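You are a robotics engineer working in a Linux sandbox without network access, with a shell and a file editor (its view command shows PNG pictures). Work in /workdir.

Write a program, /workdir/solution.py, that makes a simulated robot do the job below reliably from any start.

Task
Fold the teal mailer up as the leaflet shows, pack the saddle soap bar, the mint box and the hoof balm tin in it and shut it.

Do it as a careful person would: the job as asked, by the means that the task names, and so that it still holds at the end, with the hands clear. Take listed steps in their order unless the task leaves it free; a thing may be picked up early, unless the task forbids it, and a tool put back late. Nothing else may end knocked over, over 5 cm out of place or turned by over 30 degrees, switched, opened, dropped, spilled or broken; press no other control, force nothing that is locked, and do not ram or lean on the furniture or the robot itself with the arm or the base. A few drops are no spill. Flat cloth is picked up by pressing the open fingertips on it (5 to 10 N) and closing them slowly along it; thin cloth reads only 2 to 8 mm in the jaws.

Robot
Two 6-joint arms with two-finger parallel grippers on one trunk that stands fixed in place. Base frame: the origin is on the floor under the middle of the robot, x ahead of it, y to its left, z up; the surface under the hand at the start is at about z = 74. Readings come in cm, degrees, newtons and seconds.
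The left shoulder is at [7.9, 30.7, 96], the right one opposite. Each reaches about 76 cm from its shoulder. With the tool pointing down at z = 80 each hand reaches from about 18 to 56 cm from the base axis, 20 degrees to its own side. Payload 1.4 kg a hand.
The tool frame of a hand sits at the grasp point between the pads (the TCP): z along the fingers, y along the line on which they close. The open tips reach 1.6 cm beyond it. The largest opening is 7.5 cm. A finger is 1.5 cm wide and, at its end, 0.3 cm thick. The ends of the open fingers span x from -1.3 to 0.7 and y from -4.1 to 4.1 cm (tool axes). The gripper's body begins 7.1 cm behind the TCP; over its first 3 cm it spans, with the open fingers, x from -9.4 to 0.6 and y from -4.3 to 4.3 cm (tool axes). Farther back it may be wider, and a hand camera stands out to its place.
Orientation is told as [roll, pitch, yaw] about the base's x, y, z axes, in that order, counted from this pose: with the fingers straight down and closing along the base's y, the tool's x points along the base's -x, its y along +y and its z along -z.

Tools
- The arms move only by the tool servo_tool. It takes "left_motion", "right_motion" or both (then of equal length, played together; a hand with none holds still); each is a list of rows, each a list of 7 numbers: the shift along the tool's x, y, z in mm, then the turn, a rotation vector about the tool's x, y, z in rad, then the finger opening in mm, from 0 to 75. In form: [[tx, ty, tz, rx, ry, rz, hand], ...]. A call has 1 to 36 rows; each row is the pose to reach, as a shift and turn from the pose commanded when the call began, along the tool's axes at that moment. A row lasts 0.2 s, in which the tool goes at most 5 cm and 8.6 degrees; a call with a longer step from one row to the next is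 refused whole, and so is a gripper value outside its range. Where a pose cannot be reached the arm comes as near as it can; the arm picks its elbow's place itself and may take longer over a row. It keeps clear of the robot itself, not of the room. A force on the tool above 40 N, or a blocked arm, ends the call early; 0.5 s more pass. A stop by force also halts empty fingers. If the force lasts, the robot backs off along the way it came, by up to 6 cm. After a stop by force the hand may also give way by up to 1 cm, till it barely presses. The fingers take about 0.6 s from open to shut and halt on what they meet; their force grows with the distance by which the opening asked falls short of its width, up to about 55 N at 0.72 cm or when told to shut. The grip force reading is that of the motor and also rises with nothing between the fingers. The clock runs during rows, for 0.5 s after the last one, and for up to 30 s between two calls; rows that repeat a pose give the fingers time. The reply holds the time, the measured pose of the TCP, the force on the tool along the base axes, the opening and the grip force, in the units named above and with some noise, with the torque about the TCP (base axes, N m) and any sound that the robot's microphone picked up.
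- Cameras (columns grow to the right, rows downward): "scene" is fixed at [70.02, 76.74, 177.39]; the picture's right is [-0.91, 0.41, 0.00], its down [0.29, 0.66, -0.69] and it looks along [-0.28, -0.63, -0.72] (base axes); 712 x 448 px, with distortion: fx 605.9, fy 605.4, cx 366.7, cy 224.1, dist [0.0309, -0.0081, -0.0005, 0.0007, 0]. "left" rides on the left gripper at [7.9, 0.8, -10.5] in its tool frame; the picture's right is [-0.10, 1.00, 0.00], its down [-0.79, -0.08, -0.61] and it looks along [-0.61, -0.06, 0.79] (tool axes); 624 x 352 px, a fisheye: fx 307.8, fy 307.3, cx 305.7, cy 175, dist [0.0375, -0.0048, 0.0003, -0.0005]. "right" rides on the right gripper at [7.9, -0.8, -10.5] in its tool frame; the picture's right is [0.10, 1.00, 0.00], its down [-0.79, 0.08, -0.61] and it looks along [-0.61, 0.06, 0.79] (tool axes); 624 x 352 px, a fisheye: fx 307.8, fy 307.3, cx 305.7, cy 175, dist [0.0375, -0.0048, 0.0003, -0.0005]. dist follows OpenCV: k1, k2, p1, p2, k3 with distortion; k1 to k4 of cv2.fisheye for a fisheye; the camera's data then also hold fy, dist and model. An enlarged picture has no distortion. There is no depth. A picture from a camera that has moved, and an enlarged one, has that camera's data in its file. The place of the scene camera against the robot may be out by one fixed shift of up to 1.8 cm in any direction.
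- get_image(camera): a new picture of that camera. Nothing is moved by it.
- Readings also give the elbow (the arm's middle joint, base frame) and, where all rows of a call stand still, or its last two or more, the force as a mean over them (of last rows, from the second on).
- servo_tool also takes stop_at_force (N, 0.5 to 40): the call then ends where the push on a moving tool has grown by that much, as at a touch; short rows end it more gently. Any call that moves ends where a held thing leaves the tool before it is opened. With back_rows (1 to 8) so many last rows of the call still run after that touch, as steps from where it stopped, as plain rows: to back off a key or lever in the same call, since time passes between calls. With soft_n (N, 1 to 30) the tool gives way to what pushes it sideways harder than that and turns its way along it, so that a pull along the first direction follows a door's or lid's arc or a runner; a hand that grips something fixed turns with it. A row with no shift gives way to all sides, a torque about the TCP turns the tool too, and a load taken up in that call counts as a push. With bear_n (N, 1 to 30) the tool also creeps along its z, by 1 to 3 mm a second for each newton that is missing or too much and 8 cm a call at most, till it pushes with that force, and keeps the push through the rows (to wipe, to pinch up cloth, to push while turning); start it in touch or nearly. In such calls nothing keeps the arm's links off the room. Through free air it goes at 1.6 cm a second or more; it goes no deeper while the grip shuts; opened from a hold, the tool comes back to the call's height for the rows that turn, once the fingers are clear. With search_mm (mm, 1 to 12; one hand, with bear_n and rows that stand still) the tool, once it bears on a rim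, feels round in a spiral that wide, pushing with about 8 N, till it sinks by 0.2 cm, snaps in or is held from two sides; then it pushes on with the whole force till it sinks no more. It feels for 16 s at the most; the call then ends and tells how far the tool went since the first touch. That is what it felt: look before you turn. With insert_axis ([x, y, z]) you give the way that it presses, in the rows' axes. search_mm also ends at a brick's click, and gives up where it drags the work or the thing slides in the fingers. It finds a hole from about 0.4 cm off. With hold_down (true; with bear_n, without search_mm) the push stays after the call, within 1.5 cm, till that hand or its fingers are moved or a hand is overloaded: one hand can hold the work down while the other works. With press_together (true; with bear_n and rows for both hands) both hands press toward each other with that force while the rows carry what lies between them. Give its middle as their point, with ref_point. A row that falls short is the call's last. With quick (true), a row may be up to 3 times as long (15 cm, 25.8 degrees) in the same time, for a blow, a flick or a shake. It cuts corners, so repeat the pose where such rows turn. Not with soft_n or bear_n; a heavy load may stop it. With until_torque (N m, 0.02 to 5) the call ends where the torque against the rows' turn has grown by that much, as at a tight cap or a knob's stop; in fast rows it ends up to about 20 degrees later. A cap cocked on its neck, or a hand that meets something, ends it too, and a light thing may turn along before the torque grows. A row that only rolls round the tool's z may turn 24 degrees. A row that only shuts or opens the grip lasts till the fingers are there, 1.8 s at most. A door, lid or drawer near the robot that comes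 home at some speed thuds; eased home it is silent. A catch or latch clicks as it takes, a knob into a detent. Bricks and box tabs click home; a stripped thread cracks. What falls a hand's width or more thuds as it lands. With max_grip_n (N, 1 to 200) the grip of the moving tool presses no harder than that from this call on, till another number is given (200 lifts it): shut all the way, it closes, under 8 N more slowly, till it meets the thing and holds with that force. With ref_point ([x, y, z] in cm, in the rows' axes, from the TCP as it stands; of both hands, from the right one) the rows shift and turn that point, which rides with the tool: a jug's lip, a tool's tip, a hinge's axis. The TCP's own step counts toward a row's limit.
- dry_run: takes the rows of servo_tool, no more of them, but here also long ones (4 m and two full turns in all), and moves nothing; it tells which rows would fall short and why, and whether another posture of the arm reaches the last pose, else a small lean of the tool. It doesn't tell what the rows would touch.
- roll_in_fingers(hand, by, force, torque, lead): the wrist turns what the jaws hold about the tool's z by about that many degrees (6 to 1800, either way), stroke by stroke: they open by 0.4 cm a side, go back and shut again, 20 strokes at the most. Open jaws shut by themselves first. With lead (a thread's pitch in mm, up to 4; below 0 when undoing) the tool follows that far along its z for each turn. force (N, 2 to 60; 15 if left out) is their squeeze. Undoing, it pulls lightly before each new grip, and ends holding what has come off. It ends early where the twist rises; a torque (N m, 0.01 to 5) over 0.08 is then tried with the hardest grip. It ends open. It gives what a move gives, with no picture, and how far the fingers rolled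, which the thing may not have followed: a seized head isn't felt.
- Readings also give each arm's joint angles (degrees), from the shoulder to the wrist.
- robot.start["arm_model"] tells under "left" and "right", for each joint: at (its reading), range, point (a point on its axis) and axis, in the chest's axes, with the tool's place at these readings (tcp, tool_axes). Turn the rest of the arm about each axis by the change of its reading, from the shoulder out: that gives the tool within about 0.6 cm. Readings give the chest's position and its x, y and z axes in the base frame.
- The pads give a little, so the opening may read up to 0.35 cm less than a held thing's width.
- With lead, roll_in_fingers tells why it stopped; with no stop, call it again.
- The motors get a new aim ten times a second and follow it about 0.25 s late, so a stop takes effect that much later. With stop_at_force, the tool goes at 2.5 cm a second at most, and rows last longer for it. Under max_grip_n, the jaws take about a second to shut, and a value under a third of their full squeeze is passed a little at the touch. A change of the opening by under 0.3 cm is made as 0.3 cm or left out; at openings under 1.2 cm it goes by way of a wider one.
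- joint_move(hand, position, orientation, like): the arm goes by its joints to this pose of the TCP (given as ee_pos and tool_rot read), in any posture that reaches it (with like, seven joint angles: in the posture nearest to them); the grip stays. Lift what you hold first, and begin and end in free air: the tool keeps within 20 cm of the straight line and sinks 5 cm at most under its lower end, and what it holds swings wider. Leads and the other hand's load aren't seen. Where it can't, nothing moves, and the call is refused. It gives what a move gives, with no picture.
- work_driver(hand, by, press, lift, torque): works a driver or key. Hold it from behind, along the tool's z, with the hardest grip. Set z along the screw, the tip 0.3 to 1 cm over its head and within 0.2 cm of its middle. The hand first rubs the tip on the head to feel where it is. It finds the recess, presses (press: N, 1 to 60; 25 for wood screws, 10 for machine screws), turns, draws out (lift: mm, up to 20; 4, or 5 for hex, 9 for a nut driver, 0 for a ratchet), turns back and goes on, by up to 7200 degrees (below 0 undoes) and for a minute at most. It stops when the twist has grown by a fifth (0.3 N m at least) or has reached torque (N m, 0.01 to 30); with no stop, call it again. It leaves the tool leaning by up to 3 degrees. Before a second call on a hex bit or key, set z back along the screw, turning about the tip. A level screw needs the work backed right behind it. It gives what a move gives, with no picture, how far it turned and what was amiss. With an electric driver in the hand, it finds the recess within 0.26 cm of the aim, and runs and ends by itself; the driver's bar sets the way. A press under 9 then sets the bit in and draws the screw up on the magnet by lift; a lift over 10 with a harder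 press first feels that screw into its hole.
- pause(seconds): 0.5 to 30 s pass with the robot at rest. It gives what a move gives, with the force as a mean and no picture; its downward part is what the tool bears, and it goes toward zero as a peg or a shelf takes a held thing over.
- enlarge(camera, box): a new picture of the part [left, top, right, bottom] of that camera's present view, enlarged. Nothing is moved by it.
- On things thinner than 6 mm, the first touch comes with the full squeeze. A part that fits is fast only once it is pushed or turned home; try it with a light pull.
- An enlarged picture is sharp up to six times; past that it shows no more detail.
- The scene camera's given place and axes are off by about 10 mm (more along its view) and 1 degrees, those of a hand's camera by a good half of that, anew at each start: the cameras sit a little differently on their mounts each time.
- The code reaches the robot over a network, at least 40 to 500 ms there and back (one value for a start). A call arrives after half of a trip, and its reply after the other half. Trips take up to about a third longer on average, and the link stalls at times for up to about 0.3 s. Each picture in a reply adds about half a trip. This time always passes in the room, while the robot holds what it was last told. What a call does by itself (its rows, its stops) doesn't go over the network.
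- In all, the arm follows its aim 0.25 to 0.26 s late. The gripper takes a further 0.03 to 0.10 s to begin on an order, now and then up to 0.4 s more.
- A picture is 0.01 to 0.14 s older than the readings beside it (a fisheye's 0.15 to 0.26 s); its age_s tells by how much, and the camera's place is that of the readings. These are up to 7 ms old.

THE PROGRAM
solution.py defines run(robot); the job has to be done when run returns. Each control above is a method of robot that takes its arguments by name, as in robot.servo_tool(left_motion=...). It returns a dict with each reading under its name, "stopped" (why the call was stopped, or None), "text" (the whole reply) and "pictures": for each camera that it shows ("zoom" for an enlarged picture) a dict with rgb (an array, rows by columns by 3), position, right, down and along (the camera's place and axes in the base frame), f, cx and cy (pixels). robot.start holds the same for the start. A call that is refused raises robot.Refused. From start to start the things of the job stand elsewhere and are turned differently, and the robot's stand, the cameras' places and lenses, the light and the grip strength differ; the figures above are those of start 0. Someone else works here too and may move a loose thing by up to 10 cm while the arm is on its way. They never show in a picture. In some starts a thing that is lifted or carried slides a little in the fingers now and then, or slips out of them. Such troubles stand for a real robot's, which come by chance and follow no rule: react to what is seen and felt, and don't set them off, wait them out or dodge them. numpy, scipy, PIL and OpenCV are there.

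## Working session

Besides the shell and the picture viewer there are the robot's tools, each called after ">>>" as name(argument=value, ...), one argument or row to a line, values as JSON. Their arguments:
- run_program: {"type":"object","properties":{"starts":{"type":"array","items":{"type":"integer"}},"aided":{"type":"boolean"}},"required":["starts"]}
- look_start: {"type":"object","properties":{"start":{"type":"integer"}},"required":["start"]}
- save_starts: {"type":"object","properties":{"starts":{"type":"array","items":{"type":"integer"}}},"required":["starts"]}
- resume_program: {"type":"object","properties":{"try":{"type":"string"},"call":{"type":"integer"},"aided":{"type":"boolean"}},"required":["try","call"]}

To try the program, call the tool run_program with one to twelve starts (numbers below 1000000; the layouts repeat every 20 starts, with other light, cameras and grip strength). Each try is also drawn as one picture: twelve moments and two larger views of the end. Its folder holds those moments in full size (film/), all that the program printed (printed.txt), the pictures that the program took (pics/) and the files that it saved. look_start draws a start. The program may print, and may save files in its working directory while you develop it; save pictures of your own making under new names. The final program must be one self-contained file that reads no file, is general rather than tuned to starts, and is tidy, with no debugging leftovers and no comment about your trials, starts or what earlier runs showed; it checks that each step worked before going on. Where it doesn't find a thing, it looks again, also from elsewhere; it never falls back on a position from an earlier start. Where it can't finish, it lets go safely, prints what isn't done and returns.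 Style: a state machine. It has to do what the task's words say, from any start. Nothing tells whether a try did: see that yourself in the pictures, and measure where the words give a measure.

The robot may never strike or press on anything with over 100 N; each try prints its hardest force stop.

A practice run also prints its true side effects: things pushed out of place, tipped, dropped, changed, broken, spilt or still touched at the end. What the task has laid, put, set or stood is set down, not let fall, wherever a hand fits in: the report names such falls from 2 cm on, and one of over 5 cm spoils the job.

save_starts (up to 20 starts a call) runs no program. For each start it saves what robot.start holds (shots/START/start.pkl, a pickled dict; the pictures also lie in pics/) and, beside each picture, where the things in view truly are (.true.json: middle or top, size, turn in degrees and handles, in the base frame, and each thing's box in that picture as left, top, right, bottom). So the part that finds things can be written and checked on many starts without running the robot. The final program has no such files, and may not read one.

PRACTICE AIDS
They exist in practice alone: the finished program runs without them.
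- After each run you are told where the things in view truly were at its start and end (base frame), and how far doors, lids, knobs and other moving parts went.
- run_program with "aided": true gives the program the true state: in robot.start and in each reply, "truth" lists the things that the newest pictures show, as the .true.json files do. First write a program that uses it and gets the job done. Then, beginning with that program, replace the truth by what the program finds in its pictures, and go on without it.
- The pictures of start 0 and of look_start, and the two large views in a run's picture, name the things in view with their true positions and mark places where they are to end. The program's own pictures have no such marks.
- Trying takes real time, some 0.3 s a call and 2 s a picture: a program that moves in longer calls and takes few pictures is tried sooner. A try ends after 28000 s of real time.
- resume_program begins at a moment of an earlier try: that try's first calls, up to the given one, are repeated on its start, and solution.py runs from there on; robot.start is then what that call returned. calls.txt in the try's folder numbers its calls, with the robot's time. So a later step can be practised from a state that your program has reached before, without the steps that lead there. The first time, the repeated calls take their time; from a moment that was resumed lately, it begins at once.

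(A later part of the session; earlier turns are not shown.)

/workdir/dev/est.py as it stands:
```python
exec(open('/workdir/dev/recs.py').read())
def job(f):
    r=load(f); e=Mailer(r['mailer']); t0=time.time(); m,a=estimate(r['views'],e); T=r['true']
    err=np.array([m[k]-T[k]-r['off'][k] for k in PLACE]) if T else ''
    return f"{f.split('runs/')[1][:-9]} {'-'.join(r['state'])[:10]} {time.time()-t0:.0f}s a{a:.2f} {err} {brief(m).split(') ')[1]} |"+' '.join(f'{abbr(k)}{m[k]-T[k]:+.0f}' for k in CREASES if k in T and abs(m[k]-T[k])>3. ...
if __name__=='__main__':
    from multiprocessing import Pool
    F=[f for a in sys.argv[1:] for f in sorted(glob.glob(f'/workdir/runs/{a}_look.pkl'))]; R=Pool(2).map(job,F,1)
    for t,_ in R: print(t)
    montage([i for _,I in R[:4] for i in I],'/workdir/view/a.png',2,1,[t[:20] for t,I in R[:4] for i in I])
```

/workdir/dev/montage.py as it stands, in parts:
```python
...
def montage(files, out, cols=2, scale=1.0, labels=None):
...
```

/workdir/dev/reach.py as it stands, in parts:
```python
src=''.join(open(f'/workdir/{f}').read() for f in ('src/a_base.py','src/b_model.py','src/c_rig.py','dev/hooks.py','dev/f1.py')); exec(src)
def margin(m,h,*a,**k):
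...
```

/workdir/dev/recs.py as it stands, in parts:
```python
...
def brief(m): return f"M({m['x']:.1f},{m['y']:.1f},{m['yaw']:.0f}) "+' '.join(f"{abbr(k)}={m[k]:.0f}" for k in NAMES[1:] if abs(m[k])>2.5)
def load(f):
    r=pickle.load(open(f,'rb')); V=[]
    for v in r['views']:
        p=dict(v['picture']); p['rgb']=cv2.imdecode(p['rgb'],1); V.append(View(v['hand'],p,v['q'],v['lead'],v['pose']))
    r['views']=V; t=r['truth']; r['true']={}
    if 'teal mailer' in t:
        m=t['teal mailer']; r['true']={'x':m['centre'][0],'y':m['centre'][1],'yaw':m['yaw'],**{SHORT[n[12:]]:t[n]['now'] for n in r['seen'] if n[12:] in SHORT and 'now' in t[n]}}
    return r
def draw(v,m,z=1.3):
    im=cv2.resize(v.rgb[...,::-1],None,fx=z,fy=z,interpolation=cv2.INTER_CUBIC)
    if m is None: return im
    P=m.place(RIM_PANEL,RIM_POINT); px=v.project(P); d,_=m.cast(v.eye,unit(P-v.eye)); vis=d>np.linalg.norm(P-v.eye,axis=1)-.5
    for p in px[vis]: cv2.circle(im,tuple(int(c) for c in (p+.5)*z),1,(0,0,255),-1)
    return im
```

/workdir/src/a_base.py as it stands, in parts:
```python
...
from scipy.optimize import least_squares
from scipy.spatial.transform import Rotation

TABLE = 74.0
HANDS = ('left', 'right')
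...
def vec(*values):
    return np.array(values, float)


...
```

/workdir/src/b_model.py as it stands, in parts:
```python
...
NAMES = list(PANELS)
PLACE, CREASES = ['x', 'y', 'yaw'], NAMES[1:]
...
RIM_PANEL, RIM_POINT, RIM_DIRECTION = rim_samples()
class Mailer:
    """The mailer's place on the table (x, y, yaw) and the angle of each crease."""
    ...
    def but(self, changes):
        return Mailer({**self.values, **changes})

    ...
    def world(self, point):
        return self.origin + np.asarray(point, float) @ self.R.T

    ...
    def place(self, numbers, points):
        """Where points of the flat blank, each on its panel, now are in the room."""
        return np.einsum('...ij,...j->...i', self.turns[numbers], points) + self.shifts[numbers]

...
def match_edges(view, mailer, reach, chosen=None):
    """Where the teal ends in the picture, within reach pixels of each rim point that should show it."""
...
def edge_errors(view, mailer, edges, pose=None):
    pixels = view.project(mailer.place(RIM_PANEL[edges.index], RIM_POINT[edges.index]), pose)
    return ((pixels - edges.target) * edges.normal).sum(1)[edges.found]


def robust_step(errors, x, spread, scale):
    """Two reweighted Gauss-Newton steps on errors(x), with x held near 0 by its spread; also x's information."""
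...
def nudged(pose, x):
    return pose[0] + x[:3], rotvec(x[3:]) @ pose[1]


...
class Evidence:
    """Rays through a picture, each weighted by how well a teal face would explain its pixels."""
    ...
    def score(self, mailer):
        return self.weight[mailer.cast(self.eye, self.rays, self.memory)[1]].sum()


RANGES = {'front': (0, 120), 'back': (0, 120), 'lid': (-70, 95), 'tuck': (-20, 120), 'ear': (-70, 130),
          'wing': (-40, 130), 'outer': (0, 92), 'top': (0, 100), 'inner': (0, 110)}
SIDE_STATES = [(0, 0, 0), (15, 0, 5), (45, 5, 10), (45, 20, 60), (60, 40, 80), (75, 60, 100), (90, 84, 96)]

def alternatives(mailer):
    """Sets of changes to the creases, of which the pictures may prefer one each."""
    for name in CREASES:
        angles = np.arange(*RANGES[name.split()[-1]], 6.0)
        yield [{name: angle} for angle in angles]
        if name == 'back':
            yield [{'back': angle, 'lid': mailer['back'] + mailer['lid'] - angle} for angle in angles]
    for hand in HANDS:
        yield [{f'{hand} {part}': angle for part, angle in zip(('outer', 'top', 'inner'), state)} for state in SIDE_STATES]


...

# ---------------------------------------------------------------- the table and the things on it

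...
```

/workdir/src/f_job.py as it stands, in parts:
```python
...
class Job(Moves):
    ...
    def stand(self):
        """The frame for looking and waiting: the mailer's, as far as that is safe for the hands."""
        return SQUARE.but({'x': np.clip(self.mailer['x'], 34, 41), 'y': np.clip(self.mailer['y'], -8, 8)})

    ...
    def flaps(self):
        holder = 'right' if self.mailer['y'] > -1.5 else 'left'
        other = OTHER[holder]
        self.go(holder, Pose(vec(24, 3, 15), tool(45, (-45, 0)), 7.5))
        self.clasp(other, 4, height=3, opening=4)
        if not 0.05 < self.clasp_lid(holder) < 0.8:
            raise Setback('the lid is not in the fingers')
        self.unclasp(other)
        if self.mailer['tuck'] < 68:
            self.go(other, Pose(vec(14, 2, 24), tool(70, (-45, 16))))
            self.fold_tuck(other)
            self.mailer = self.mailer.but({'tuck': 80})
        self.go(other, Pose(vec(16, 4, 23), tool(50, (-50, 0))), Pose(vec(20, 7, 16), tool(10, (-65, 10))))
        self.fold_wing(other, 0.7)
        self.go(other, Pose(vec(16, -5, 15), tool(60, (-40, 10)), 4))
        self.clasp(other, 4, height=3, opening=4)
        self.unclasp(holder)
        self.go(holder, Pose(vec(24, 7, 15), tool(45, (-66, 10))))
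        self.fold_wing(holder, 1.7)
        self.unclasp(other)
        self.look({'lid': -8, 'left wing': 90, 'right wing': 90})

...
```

View /workdir/view/a.png

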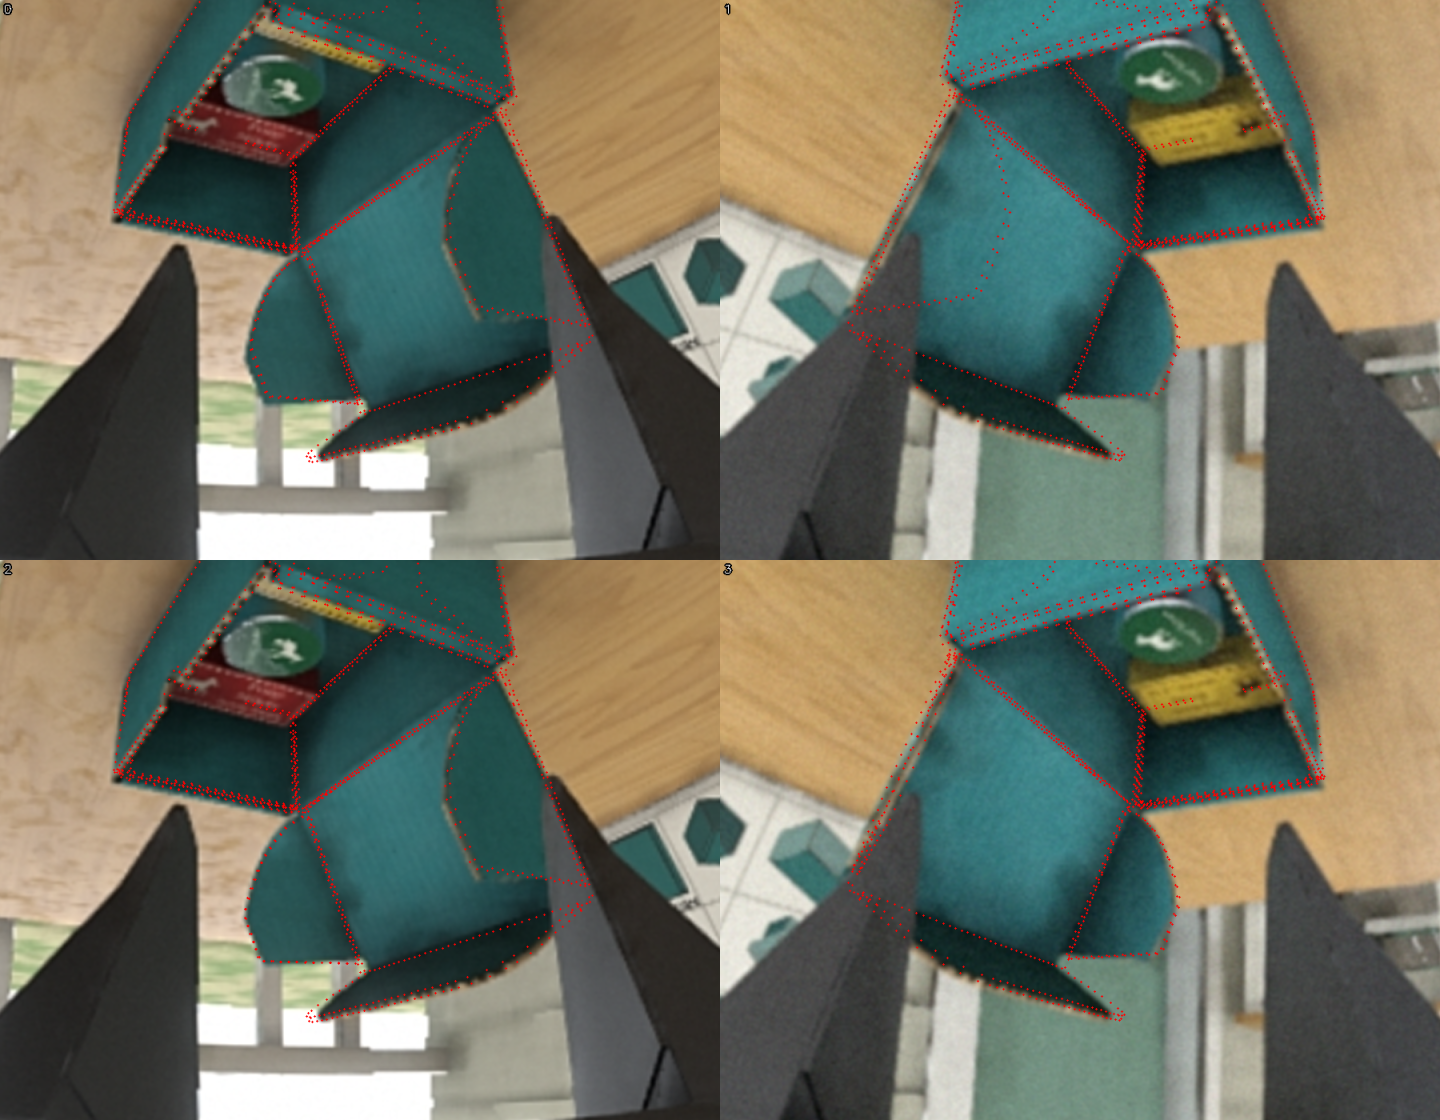

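```bash
cd /workdir && python3 - <<'E'
p='src/b_model.py'; s=open(p).read()
a=s.index("def alternatives(mailer):"); b=s.index("# ---------------------------------------------------------------- the table and the things on it")
s=s[:a]+'''def alternatives(mailer, name):
    """Other ways in which this crease, and those that go with it, may stand."""
    *hand, kind = name.split()
    angles = np.arange(*RANGES[kind], 5.0)
    changes = [{name: angle} for angle in angles]
    if kind == 'back':
        changes += [{'back': angle, 'lid': mailer['back'] + mailer['lid'] - angle} for angle in angles]
    if kind == 'outer':
        changes += [dict(zip(side_creases(*hand), state)) for state in SIDE_STATES]
    return changes


def side_creases(hand):
    return [f'{hand} {part}' for part in ('outer', 'top', 'inner', 'front ear', 'back ear')]


def fit_edges(views, mailer, creases, reaches):
    """Fits the mailer, and a little each camera, to the edges in the pictures; also gives the share that agree."""
    keys = PLACE + creases
    spread = np.r_[2, 2, 5, np.full(len(creases), 5), np.tile(vec(0.1, 0.1, 0.1, 0.25, 0.25, 0.25), len(views))]

    def moved(x):
        return mailer.but({key: mailer[key] + change for key, change in zip(keys, x)})

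    def errors(x):
        shape, nudges = moved(x), x[len(keys):].reshape(-1, 6)
        return np.concatenate([edge_errors(view, shape, found, nudged((view.eye, view.axes), nudge))
                               for view, found, nudge in zip(views, edges, nudges)])

    x = np.zeros(len(spread))
    for reach in reaches:
        edges = [match_edges(view, moved(x), reach) for view in views]
        x = robust_step(errors, x, spread, max(reach / 4, 0.6))[0]
    return moved(x), (np.abs(errors(x)) < 1.5).sum() / max(sum(len(found.index) for found in edges), 150)


def estimate(views, expected, creases):
    """The mailer as the pictures show it, and the share of its edges that they bear out.
    The other creases, and those that can't be seen, stay as expected."""
    evidence = [Evidence(view, expected.world(vec(0, 4, 4))) for view in views]

    def merit(mailer, panel):
        surprise = np.minimum([abs(mailer[name] - expected[name]) for name in creases], 30).sum()
        sunk = np.maximum(TABLE - 0.4 - mailer.place(RIM_PANEL[::20], RIM_POINT[::20])[:, 2], 0).sum()
        edges = [match_edges(view, mailer, 4, RIM_PANEL == NAMES.index(panel)).found for view in views if panel]
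        return (sum(part.score(mailer) for part in evidence) + sum((30 * found - 20).sum() for found in edges)
                - 5 * surprise - 100 * sunk)

    def best(mailer, changes, panel=None):
        return max([mailer] + [mailer.but(change) for change in changes], key=lambda other: merit(other, panel))

    mailer = expected
    for sizes, reaches in (((4, 2, 1, 0.5), (8, 5)), ((0.5,), (6, 4)), ((), (4, 3, 2))):
        for size in sizes:
            before = None
            while mailer is not before:
                before, mailer = mailer, best(mailer, [{key: mailer[key] + sign * size * (3 if key == 'yaw' else 1)}
                                                       for key in PLACE for sign in (-1, 1)])
        for name in creases:
            mailer = best(mailer, alternatives(mailer, name), None if sizes else name)
        mailer, agreement = fit_edges(views, mailer, creases, reaches)
    return mailer, agreement


'''+s[b:]
open(p,'w').write(s)
p='dev/est.py'; s=open(p).read()
s=s.replace("m,a=estimate(r['views'],e);","fixed=[k for h in HANDS if e[h+' outer']>80 and r['state']!=('side',h) for k in side_creases(h)]; m,a=estimate(r['views'],e,[k for k in CREASES if k not in fixed]);")
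open(p,'w').write(s)
E
export OMP_NUM_THREADS=1 OPENBLAS_NUM_THREADS=1; python3 dev/est.py '079_start2/rec_[12]*' '079_start7/rec_*' | sed -E 's/(l|r)(o|t|i)=[0-9]+ //g'
```

```text
079_start2/rec_116 crease 5s a0.91 [0.05 0.   0.5 ] front=19 back=35 lfe=4 rw=13 |
079_start2/rec_124 shift 5s a0.92 [ 0.05 -0.02  0.78] front=19 back=35 tuck=-3 lfe=3 rw=11 |
079_start2/rec_142 back_wall 5s a0.91 [ 0.06 -0.05 -0.17] front=19 back=88 lid=-39 lfe=4 lbe=-42 rbe=-42 rw=11 |
079_start2/rec_155 front_wall 5s a0.90 [ 0.21 -0.01 -0.03] front=88 back=89 lid=-40 lfe=-22 lbe=-42 rfe=-22 rbe=-40 rw=10 |
079_start2/rec_176 ears-left 5s a0.89 [ 0.16 -0.02  0.74] front=88 back=84 lid=-41 lfe=100 lbe=-41 rfe=-22 rbe=-40 rw=10 |
079_start2/rec_197 ears-right 5s a0.86 [ 0.2   0.02 -0.02] front=89 back=80 lid=-42 lfe=102 lbe=-43 rfe=100 rbe=102 rw=9 |rfe+5
079_start2/rec_227 side-right 6s a0.90 [0.13 0.12 0.67] front=89 back=89 lid=-44 lfe=101 lbe=-39 rfe=90 rbe=90 rw=9 |lfe+4 rt-11 ri-4
079_start2/rec_243 ears-left 5s a0.88 [ 0.18  0.15 -0.04] front=87 back=90 lid=-47 lfe=98 lbe=-37 lw=-9 lo=-3 rfe=90 rbe=90 rw=14 |rt-5
079_start2/rec_254 shift 4s a0.86 [0.08 0.13 0.38] front=89 back=90 lid=-46 lfe=105 lbe=-39 lw=-9 rfe=89 rbe=90 rw=9 |lfe+5 ri+5
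079_start2/rec_270 ears-left 4s a0.90 [0.14 0.2  0.24] front=87 back=90 lid=-48 lfe=100 lbe=-41 lw=-19 rfe=89 rbe=89 rw=9 |rt-7
079_start2/rec_281 shift 4s a0.86 [0.07 0.16 0.54] front=89 back=90 lid=-47 lfe=103 lbe=-42 lw=-18 rfe=90 rbe=89 rw=9 |lfe+5 ri+7
079_start2/rec_297 ears-left 4s a0.91 [ 0.09  0.11 -0.16] front=87 back=91 lid=-48 lfe=98 lbe=-41 lw=-20 rfe=90 rbe=90 rw=9 |lfe+6
079_start7/rec_088 crease 5s a0.95 [ 0.12 -0.07 -0.15] front=19 back=35 lfe=3 rw=18 |
079_start7/rec_106 back_wall 5s a0.95 [ 0.16 -0.03  0.5 ] front=19 back=87 lid=-38 lfe=3 lbe=-38 rfe=3 rbe=-39 rw=13 |
079_start7/rec_119 front_wall 5s a0.95 [0.26 0.02 0.28] front=87 back=88 lid=-39 lfe=-17 lbe=-36 rfe=-16 rbe=-37 rw=13 |
079_start7/rec_140 ears-left 6s a0.90 [ 0.23 -0.06  0.93] front=88 back=80 lid=-41 lfe=100 lbe=98 rfe=-17 rbe=-37 rw=12 |lfe+4
079_start7/rec_161 ears-right 6s a0.88 [ 0.16 -0.06  0.37] front=88 back=67 lid=-43 lfe=100 lbe=98 lw=-3 rfe=105 rbe=93 rw=11 |lfe+5 rfe+7
079_start7/rec_191 side-right 6s a0.88 [ 0.19 -0.02  0.04] front=88 back=89 lid=-43 lfe=100 lbe=100 rfe=90 rbe=90 rw=11 |lfe+5 lbe+5 rt-11 ri-9
079_start7/rec_218 side-left 5s a0.86 [ 0.21 -0.01  0.03] front=90 back=90 lid=-44 lfe=85 lbe=90 rfe=89 rbe=89 rw=12 |lfe-5 lt-11
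079_start7/rec_228 pack-saddl 3s a0.85 [0.22 0.01 0.12] front=90 back=90 lid=-43 lfe=90 lbe=90 rfe=90 rbe=90 rw=11 |
079_start7/rec_249 pack-saddl 3s a0.84 [ 0.11 -0.04  0.12] front=89 back=89 lid=-43 lfe=90 lbe=90 lw=-3 rfe=90 rbe=90 rw=12 |
079_start7/rec_267 pack-mint  3s a0.75 [ 0.15 -0.07  0.19] front=89 back=90 lid=-46 lfe=90 lbe=90 lw=-3 rfe=90 rbe=90 rw=11 |
079_start7/rec_290 pack-hoof  3s a0.79 [ 0.13 -0.07 -0.07] front=89 back=90 lid=-46 lfe=90 lbe=90 lw=-3 rfe=90 rbe=90 rw=12 |
079_start7/rec_339 flaps 4s a0.77 [ 0.21 -0.12  0.7 ] front=88 back=89 lid=-25 tuck=82 lfe=90 lbe=90 lw=95 rfe=90 rbe=90 rw=54 |
079_start7/rec_378 flaps 4s a0.74 [ 0.16 -0.16  0.13] front=89 back=88 lid=-22 tuck=81 lfe=89 lbe=90 lw=53 rfe=90 rbe=90 rw=21 |lw-47
079_start7/rec_389 shift 3s a0.77 [ 0.25 -0.09  0.63] front=88 back=90 lid=-23 tuck=81 lfe=90 lbe=90 lw=100 rfe=90 rbe=90 rw=18 |
079_start7/rec_429 flaps 4s a0.75 [ 0.23 -0.07 -0.14] front=89 back=89 lid=-22 tuck=81 lfe=90 lbe=90 lw=104 rfe=90 rbe=90 rw=18 |
079_start7/rec_469 flaps 4s a0.80 [ 0.18 -0.17 -0.22] front=89 back=89 lid=-21 tuck=81 lfe=90 lbe=90 lw=104 rfe=90 rbe=90 rw=19 |
079_start7/rec_480 shift 3s a0.78 [ 0.26 -0.09 -0.12] front=89 back=90 lid=-22 tuck=82 lfe=90 lbe=90 lw=104 rfe=90 rbe=90 rw=19 |
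```

```bash
cd /workdir && export OMP_NUM_THREADS=1 OPENBLAS_NUM_THREADS=1; python3 - <<'E'
exec(open('/workdir/dev/recs.py').read())
for f,name in (('378','left wing'),('339','right wing'),('339','left wing')):
    r=load(f'/workdir/runs/079_start7/rec_{f}_look.pkl'); e=Mailer(r['mailer']); m,a=estimate(r['views'],e,['front','back','lid','tuck','left wing','right wing']); print(f,name,brief(m))
    ev=[Evidence(v,e.world(vec(0,4,4))) for v in r['views']]
    for a in range(35,115,5):
        k=m.but({name:a}); E=[match_edges(v,k,4,RIM_PANEL==NAMES.index(name)) for v in r['views']]
        print(' ',a,[round(p.score(k)-p.score(m)) for p in ev],[(int(e.found.sum()),len(e.found)) for e in E],end=';')
    print()
    if f=='378': montage([draw(v,k,3)[150:850,450:1350] for k in (m.but({name:100}),) for v in r['views']]+[cv2.resize((np.clip(v.teal,0,1)*255).astype(np.uint8),None,fx=3,fy=3)[150:850,450:1350,None].repeat(3,2) for v in r['views']],'/workdir/view/a.png',2,.7)
E
```

```text
378 left wing M(40.7,-1.5,-94) front=89 back=88 lid=-22 tuck=81 lfe=89 lbe=90 lw=53 lo=90 lt=81 li=98 rfe=90 rbe=90 rw=21 ro=90 rt=80 ri=99
  35 [-686, 190] [(0, 18), (25, 26)];  40 [-398, 170] [(2, 15), (27, 28)];  45 [-221, 145] [(6, 13), (30, 31)];  50 [-2, 44] [(9, 9), (31, 33)];  55 [-147, -2] [(16, 16), (34, 37)];  60 [-201, -2] [(18, 41), (32, 36)];  65 [-275, -6] [(13, 50), (32, 36)];  70 [-243, -6] [(11, 54), (33, 37)];  75 [-189, -6] [(10, 56), (35, 38)];  80 [-164, -6] [(10, 57), (35, 37)];  85 [-265, 6] [(11, 58), (36, 38)];  90 [-103, 91] [(18, 57), (37, 39)];  95 [-113, 184] [(30, 53), (35, 37)];  100 [-62, 169] [(43, 47), (30, 32)];  105 [219, 9] [(38, 40), (31, 33)];  110 [-17, -79] [(28, 28), (21, 28)];
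339 right wing M(40.2,-0.8,-93) front=88 back=89 lid=-25 tuck=82 lfe=90 lbe=90 lw=95 lo=90 lt=81 li=98 rfe=90 rbe=90 rw=54 ro=90 rt=80 ri=99
  35 [-241, -1070] [(48, 48), (0, 28)];  40 [-207, -566] [(51, 51), (0, 25)];  45 [-76, -134] [(62, 62), (0, 19)];  50 [-20, -62] [(62, 62), (2, 28)];  55 [0, 32] [(62, 62), (7, 12)];  60 [28, -86] [(62, 62), (11, 35)];  65 [33, -199] [(62, 62), (7, 41)];  70 [25, -243] [(62, 62), (3, 43)];  75 [-25, -216] [(62, 62), (1, 46)];  80 [-146, -213] [(62, 62), (0, 49)];  85 [-210, -163] [(55, 56), (0, 50)];  90 [-272, -188] [(47, 54), (0, 48)];  95 [-344, -163] [(41, 48), (0, 45)];  100 [-473, -140] [(37, 47), (0, 42)];  105 [-534, -163] [(35, 45), (0, 34)];  110 [-648, -62] [(19, 31), (0, 26)];
339 left wing M(40.2,-0.8,-93) front=88 back=89 lid=-25 tuck=82 lfe=90 lbe=90 lw=95 lo=90 lt=81 li=98 rfe=90 rbe=90 rw=54 ro=90 rt=80 ri=99
  35 [-990, 14] [(0, 21), (17, 17)];  40 [-702, -4] [(2, 20), (20, 20)];  45 [-306, -123] [(6, 15), (27, 27)];  50 [-54, -183] [(9, 9), (30, 30)];  55 [-54, -228] [(16, 16), (30, 30)];  60 [-167, -236] [(9, 25), (30, 30)];  65 [-183, -238] [(15, 44), (30, 30)];  70 [-121, -238] [(11, 47), (30, 30)];  75 [-247, -238] [(10, 51), (30, 30)];  80 [-121, -233] [(10, 52), (30, 30)];  85 [-169, -156] [(13, 53), (31, 31)];  90 [-108, -76] [(30, 56), (29, 29)];  95 [-64, 0] [(41, 50), (26, 26)];  100 [207, -61] [(41, 42), (22, 22)];  105 [-182, -181] [(39, 39), (25, 25)];  110 [-56, -236] [(24, 32), (21, 28)];
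```

View /workdir/view/a.png

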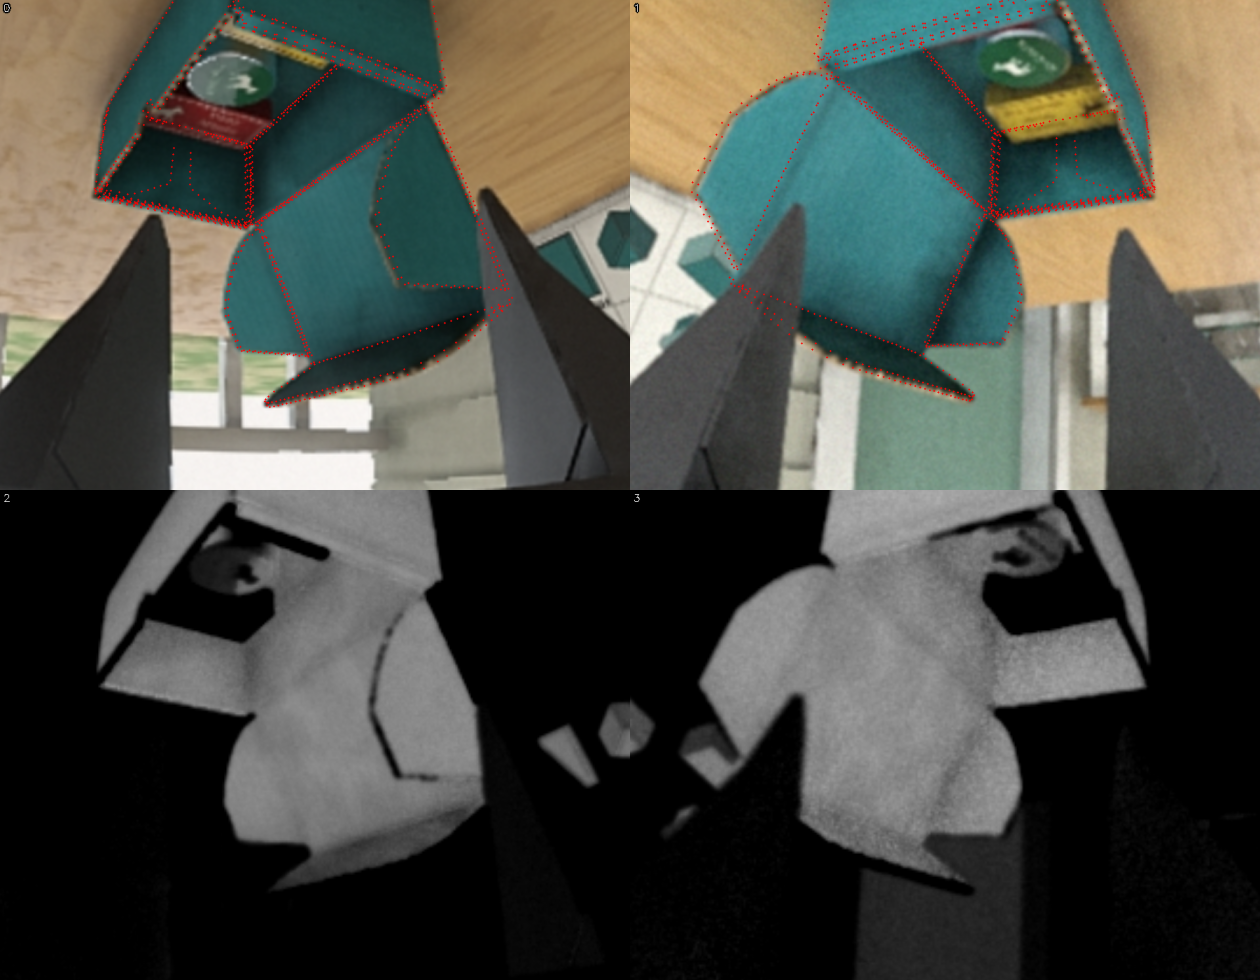

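```bash
cd /workdir && export OMP_NUM_THREADS=1 OPENBLAS_NUM_THREADS=1; python3 - <<'E'
p='src/b_model.py'; s=open(p).read()
s=s.replace("sum((30 * found - 20).sum() for found in edges)","sum((40 * found - 20).sum() for found in edges)")
s=s.replace("None if sizes else name)","name if len(sizes) < 2 else None)")
open(p,'w').write(s)
E
python3 dev/est.py '079_start2/rec_[12]*' '079_start7/rec_*' | sed -E 's/(front|back|lid|tuck|[lr][a-z]+)=-?[0-9]+ //g' | tr '\n' ';'
python3 - <<'E'
exec(open('/workdir/dev/recs.py').read())
ims=[];L=[]
for f in sorted(glob.glob('/workdir/runs/079_start7/rec_2*_find*.pkl'))[1:]:
    r=load(f); ims+=[v.rgb[...,::-1] for v in r['views']]; L.append(f[-18:])
montage(ims,'/workdir/view/a.png',3,.85,L)
E
```

```text
079_start2/rec_116 crease 6s a0.90 [ 0.06 -0.    0.5 ] |;079_start2/rec_124 shift 7s a0.92 [ 0.04 -0.02  0.78] |;079_start2/rec_142 back_wall 7s a0.92 [ 0.07 -0.05 -0.17] |;079_start2/rec_155 front_wall 7s a0.90 [ 0.21 -0.02 -0.03] |;079_start2/rec_176 ears-left 7s a0.88 [ 0.16 -0.01  0.74] |;079_start2/rec_197 ears-right 7s a0.86 [ 0.2   0.03 -0.05] |;079_start2/rec_227 side-right 8s a0.89 [0.14 0.12 0.67] |lfe+4 rt-11 ri-4;079_start2/rec_243 ears-left 6s a0.87 [ 0.18  0.17 -0.08] |lfe-109 li+8 rt-5;079_start2/rec_254 shift 6s a0.86 [0.08 0.13 0.38] |lfe+5 ri+5;079_start2/rec_270 ears-left 6s a0.89 [0.16 0.22 0.09] |lfe-110 rt-7;079_start2/rec_281 shift 6s a0.88 [0.07 0.16 0.56] |lfe+5 ri+7;079_start2/rec_297 ears-left 6s a0.90 [ 0.1   0.12 -0.28] |lfe-104;079_start7/rec_088 crease 6s a0.95 [ 0.12 -0.07 -0.14] |;079_start7/rec_106 back_wall 7s a0.96 [ 0.16 -0.03  0.5 ] |;079_start7/rec_119 front_wall 7s a0.94 [0.26 0.02 0.27] |;079_start7/rec_140 ears-left 7s a0.90 [ 0.23 -0.06  0.92] |lfe+4;079_start7/rec_161 ears-right 7s a0.88 [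 0.16 -0.04  0.36] |lfe+5;079_start7/rec_191 side-right 7s a0.87 [ 0.18 -0.02  0.08] |lfe+5 lbe+4 rfe+6 rbe-45 rt-11 ri-9;079_start7/rec_218 side-left 5s a0.86 [ 0.21 -0.01  0.03] |lfe-5 lt-10 li-4;079_start7/rec_228 pack-saddl 4s a0.86 [ 0.22 -0.02  0.15] |;079_start7/rec_249 pack-saddl 4s a0.84 [ 0.1  -0.05  0.11] |;079_start7/rec_267 pack-mint  4s a0.76 [ 0.15 -0.08  0.22] |;079_start7/rec_290 pack-hoof  4s a0.78 [ 0.13 -0.07 -0.06] |;079_start7/rec_339 flaps 4s a0.79 [ 0.21 -0.1   0.68] |;079_start7/rec_378 flaps 4s a0.73 [ 0.17 -0.15  0.13] |lw-48;079_start7/rec_389 shift 4s a0.78 [ 0.24 -0.09  0.61] |;079_start7/rec_429 flaps 4s a0.75 [ 0.22 -0.07 -0.14] |;079_start7/rec_469 flaps 4s a0.80 [ 0.18 -0.16 -0.21] |;079_start7/rec_480 shift 4s a0.78 [ 0.26 -0.09 -0.12] |;Traceback (most recent call last):
  File "<stdin>", line 5, in <module>
  File "/workdir/dev/montage.py", line 10, in montage
    lab=labels[k] if labels else (files[k][-30:] if isinstance(files[k],str) else str(k))
        ~~~~~~^^^
IndexError: list index out of range
```

View /workdir/view/a.png

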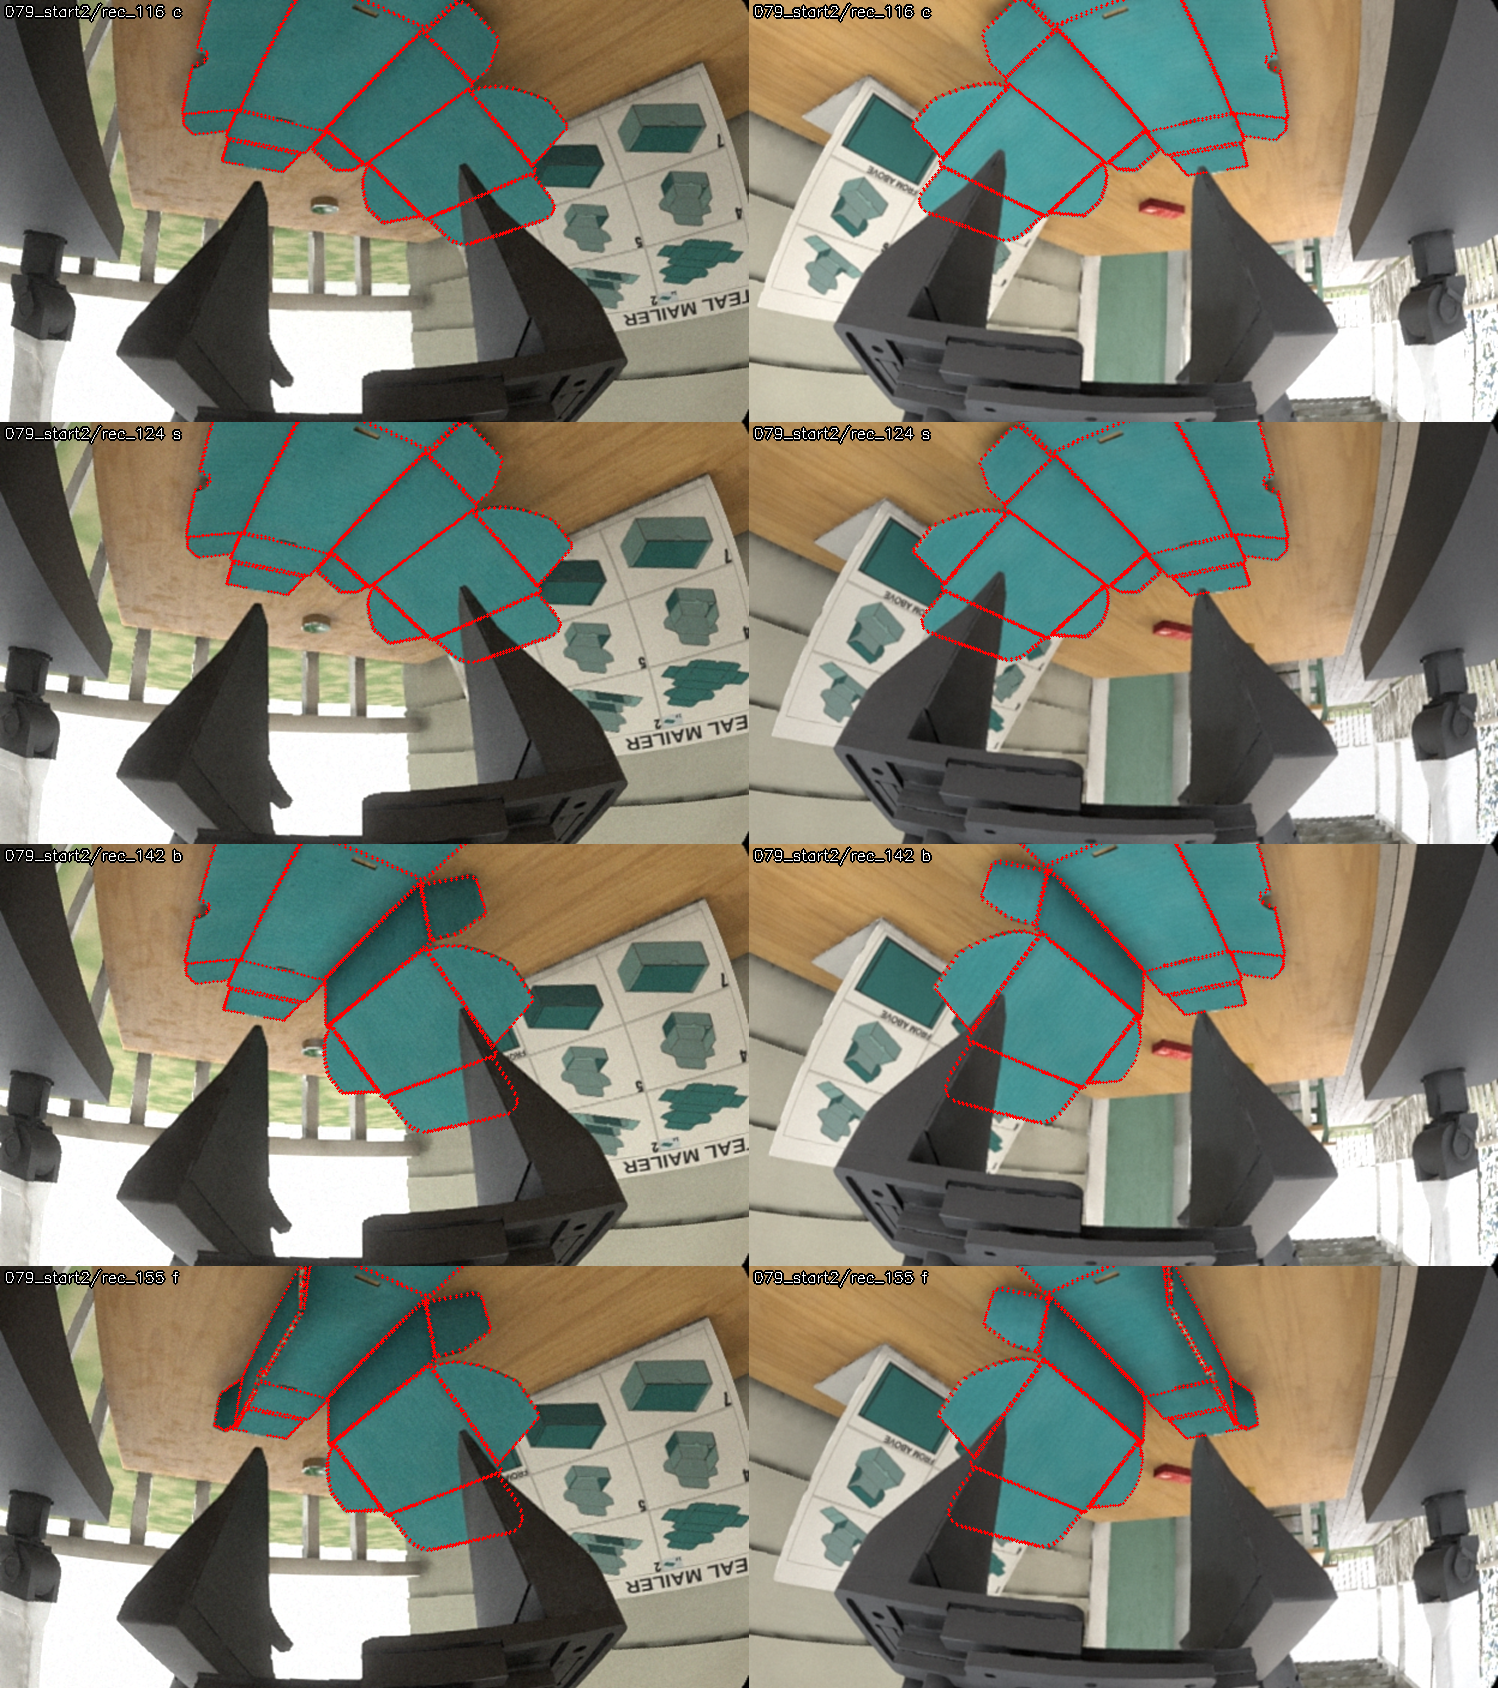

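```bash
cd /workdir && export OMP_NUM_THREADS=1 OPENBLAS_NUM_THREADS=1; python3 - <<'E'
exec(open('/workdir/dev/recs.py').read())
r=load(f'/workdir/runs/079_start7/rec_378_look.pkl'); e=Mailer(r['mailer']); print(brief(e))
fe=fit_edges
def fit_edges(views,m,c,re):
    print('in ',brief(m)); o=fe(views,m,c,re); print('out',brief(o[0]),o[1]); 
    for a in (50,55,95,100,105):
        k=m.but({'left wing':a}); E=[match_edges(v,k,4,RIM_PANEL==NAMES.index('left wing')) for v in views];print(a,[(int(e.found.sum()),len(e.found)) for e in E],end=' ')
    print(); return o
m,a=estimate(r['views'],e,['front','back','lid','tuck','left wing','right wing'])
E
```

```text
M(40.0,-0.7,-94) front=88 back=88 lid=-8 tuck=80 lfe=89 lbe=90 lw=90 lo=90 lt=81 li=98 rfe=90 rbe=90 rw=90 ro=90 rt=80 ri=99
in  M(41.0,-1.7,-95) front=85 back=80 lid=-8 tuck=80 lfe=89 lbe=90 lw=60 lo=90 lt=81 li=98 rfe=90 rbe=90 rw=30 ro=90 rt=80 ri=99
out M(40.6,-1.5,-94) front=89 back=81 lid=-11 tuck=80 lfe=89 lbe=90 lw=57 lo=90 lt=81 li=98 rfe=90 rbe=90 rw=25 ro=90 rt=80 ri=99 0.555895865237366
50 [(0, 12), (17, 35)] 55 [(4, 21), (22, 42)] 95 [(6, 50), (14, 42)] 100 [(10, 50), (10, 41)] 105 [(19, 44), (9, 35)] 
in  M(40.6,-1.5,-94) front=89 back=81 lid=-11 tuck=80 lfe=89 lbe=90 lw=55 lo=90 lt=81 li=98 rfe=90 rbe=90 rw=25 ro=90 rt=80 ri=99
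out M(40.6,-1.5,-94) front=89 back=85 lid=-16 tuck=80 lfe=89 lbe=90 lw=53 lo=90 lt=81 li=98 rfe=90 rbe=90 rw=22 ro=90 rt=80 ri=99 0.6158631415241057
50 [(8, 9), (32, 34)] 55 [(13, 15), (36, 38)] 95 [(9, 52), (35, 39)] 100 [(25, 49), (30, 34)] 105 [(30, 38), (25, 31)] 
in  M(40.6,-1.5,-94) front=89 back=85 lid=-16 tuck=80 lfe=89 lbe=90 lw=53 lo=90 lt=81 li=98 rfe=90 rbe=90 rw=25 ro=90 rt=80 ri=99
out M(40.7,-1.5,-94) front=89 back=88 lid=-22 tuck=81 lfe=89 lbe=90 lw=52 lo=90 lt=81 li=98 rfe=90 rbe=90 rw=21 ro=90 rt=80 ri=99 0.7313432835820896
50 [(10, 10), (30, 32)] 55 [(14, 14), (34, 36)] 95 [(27, 53), (35, 37)] 100 [(39, 52), (32, 34)] 105 [(38, 42), (28, 31)] 
```

```bash
cd /workdir && export OMP_NUM_THREADS=1 OPENBLAS_NUM_THREADS=1; python3 - <<'E'
p='src/b_model.py'; s=open(p).read()
a=s.index("def fit_edges("); b=s.index("# ---------------------------------------------------------------- the table and the things on it")
s=s[:a]+'''def fit_edges(views, mailer, creases, reach):
    """Fits the mailer, and a little each camera, to the edges in the pictures; also gives the share that agree."""
    keys, edges = PLACE + creases, [match_edges(view, mailer, reach) for view in views]
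    spread = np.r_[2, 2, 5, np.full(len(creases), 6), np.tile(vec(0.1, 0.1, 0.1, 0.25, 0.25, 0.25), len(views))]

    def moved(x):
        return mailer.but({key: mailer[key] + change for key, change in zip(keys, x)})

    def errors(x):
        shape, nudges = moved(x), x[len(keys):].reshape(-1, 6)
        return np.concatenate([edge_errors(view, shape, found, nudged((view.eye, view.axes), nudge))
                               for view, found, nudge in zip(views, edges, nudges)])

    x = robust_step(errors, np.zeros(len(spread)), spread, max(reach / 5, 0.6))[0]
    return moved(x), (np.abs(errors(x)) < 1.5).sum() / max(sum(len(found.index) for found in edges), 150)


def own_edges(view, mailer, name):
    """A judge of how well one panel's rim meets those edges in the picture that no other panel explains."""
    own = RIM_PANEL == NAMES.index(name)
    others = match_edges(view, mailer, 3, ~own)
    taken = KDTree(others.target[others.found])

    def judge(other):
        edges = match_edges(view, other, 4, own)
        return (taken.query(edges.target[edges.found])[0] > 4).sum() - (~edges.found).sum()

    return judge


def estimate(views, expected, creases):
    """The mailer as the pictures show it, and the share of its edges that they bear out.
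    The other creases, and those that can't be seen, stay as expected."""
    evidence = [Evidence(view, expected.world(vec(0, 4, 4))) for view in views]

    def best(mailer, changes, judges=()):
        def merit(other):
            surprise = np.minimum([abs(other[name] - expected[name]) for name in creases], 30).sum()
            sunk = np.maximum(TABLE - 0.4 - other.place(RIM_PANEL[::20], RIM_POINT[::20])[:, 2], 0).sum()
            return (sum(part.score(other) for part in evidence) + 20 * sum(judge(other) for judge in judges)
                    - 5 * surprise - 100 * sunk)

        return max([mailer] + [mailer.but(change) for change in changes], key=merit)

    mailer = expected
    for sizes, reaches in (((4, 2, 1, 0.5), (10, 7, 5)), ((0.5,), (6, 5, 4, 3)), ((), (4, 3, 2))):
        for size in sizes:
            before = None
            while mailer is not before:
                before, mailer = mailer, best(mailer, [{key: mailer[key] + sign * size * (3 if key == 'yaw' else 1)}
                                                       for key in PLACE for sign in (-1, 1)])
        for name in creases:
            judges = [own_edges(view, mailer, name) for view in views if not sizes]
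            mailer = best(mailer, alternatives(mailer, name), judges)
        for reach in reaches:
            mailer, agreement = fit_edges(views, mailer, creases, reach)
    return mailer, agreement


'''+s[b:]
s=s.replace('''        changes += [{'back': angle, 'lid': mailer['back'] + mailer['lid'] - angle} for angle in angles]
''','''        changes += [{'back': angle, 'lid': mailer['lid'] + share * (mailer['back'] - angle)}
                    for angle in angles for share in (1, 1.5) if abs(mailer['back'] - angle) < 25]
''')
open(p,'w').write(s)
p='src/a_base.py'; s=open(p).read()
s=s.replace("from scipy.spatial.transform","from scipy.spatial import KDTree\nfrom scipy.spatial.transform")
open(p,'w').write(s)
E
python3 dev/est.py '079_start2/rec_[12]*' '079_start7/rec_*' | sed -E 's/(front|back|lid|tuck|[lr][a-z]+)=-?[0-9]+ //g; s/079_start//' | tr '\n' ';'
python3 - <<'E'
exec(open('/workdir/dev/recs.py').read())
ims=[];L=[]
for f in sorted(glob.glob('/workdir/runs/079_start7/rec_2*_find*.pkl'))[1:]:
    r=load(f); ims+=[r['views'][0].rgb[...,::-1]]; L.append(f[-18:])
montage(ims,'/workdir/view/a.png',3,.85,L)
E
```

```text
2/rec_116 crease 5s a0.90 [0.03 0.   0.5 ] |;2/rec_124 shift 5s a0.92 [ 0.03 -0.03  0.76] |;2/rec_142 back_wall 5s a0.92 [ 0.07 -0.05 -0.18] |;2/rec_155 front_wall 6s a0.90 [ 0.22 -0.02 -0.02] |rt+4;2/rec_176 ears-left 6s a0.89 [ 0.16 -0.01  0.72] |;2/rec_197 ears-right 6s a0.84 [ 0.2   0.02 -0.05] |rfe+5;2/rec_227 side-right 6s a0.89 [0.14 0.12 0.66] |lfe+4 rt+10 ri-9;2/rec_243 ears-left 5s a0.88 [ 0.18  0.16 -0.14] |lo-4 rt-5;2/rec_254 shift 4s a0.86 [0.09 0.13 0.37] |ri+5;2/rec_270 ears-left 5s a0.88 [0.15 0.2  0.08] |lo-4 rt-7;2/rec_281 shift 4s a0.85 [0.07 0.16 0.51] |lfe+4 ri+7;2/rec_297 ears-left 4s a0.88 [ 0.1   0.12 -0.3 ] |lfe+8 lo-4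;7/rec_088 crease 5s a0.95 [ 0.1  -0.07 -0.13] |;7/rec_106 back_wall 5s a0.95 [ 0.16 -0.03  0.52] |lbe-4;7/rec_119 front_wall 5s a0.95 [0.26 0.03 0.28] |;7/rec_140 ears-left 5s a0.89 [ 0.24 -0.03  0.9 ] |;7/rec_161 ears-right 6s a0.84 [ 0.18 -0.04  0.34] |;7/rec_191 side-right 6s a0.86 [ 0.2  -0.02  0.01] |rt+10 ri-9;7/rec_218 side-left 4s a0.80 [ 0.22 -0.02  0.03] |lt+10 li-9;7/rec_228 pack-saddl 3s a0.81 [0.23 0.02 0.07] |;7/rec_249 pack-saddl 3s a0.83 [ 0.11 -0.07  0.12] |;7/rec_267 pack-mint  3s a0.75 [ 0.15 -0.11  0.24] |;7/rec_290 pack-hoof  3s a0.76 [ 0.13 -0.11 -0.04] |;7/rec_339 flaps 4s a0.76 [ 0.2  -0.17  0.71] |;7/rec_378 flaps 4s a0.72 [ 0.18 -0.15  0.25] |;7/rec_389 shift 4s a0.77 [ 0.25 -0.11  0.63] |;7/rec_429 flaps 4s a0.76 [ 0.21 -0.1  -0.13] |;7/rec_469 flaps 4s a0.77 [ 0.17 -0.19 -0.18] |;7/rec_480 shift 3s a0.75 [ 0.26 -0.15 -0.06] |;
```

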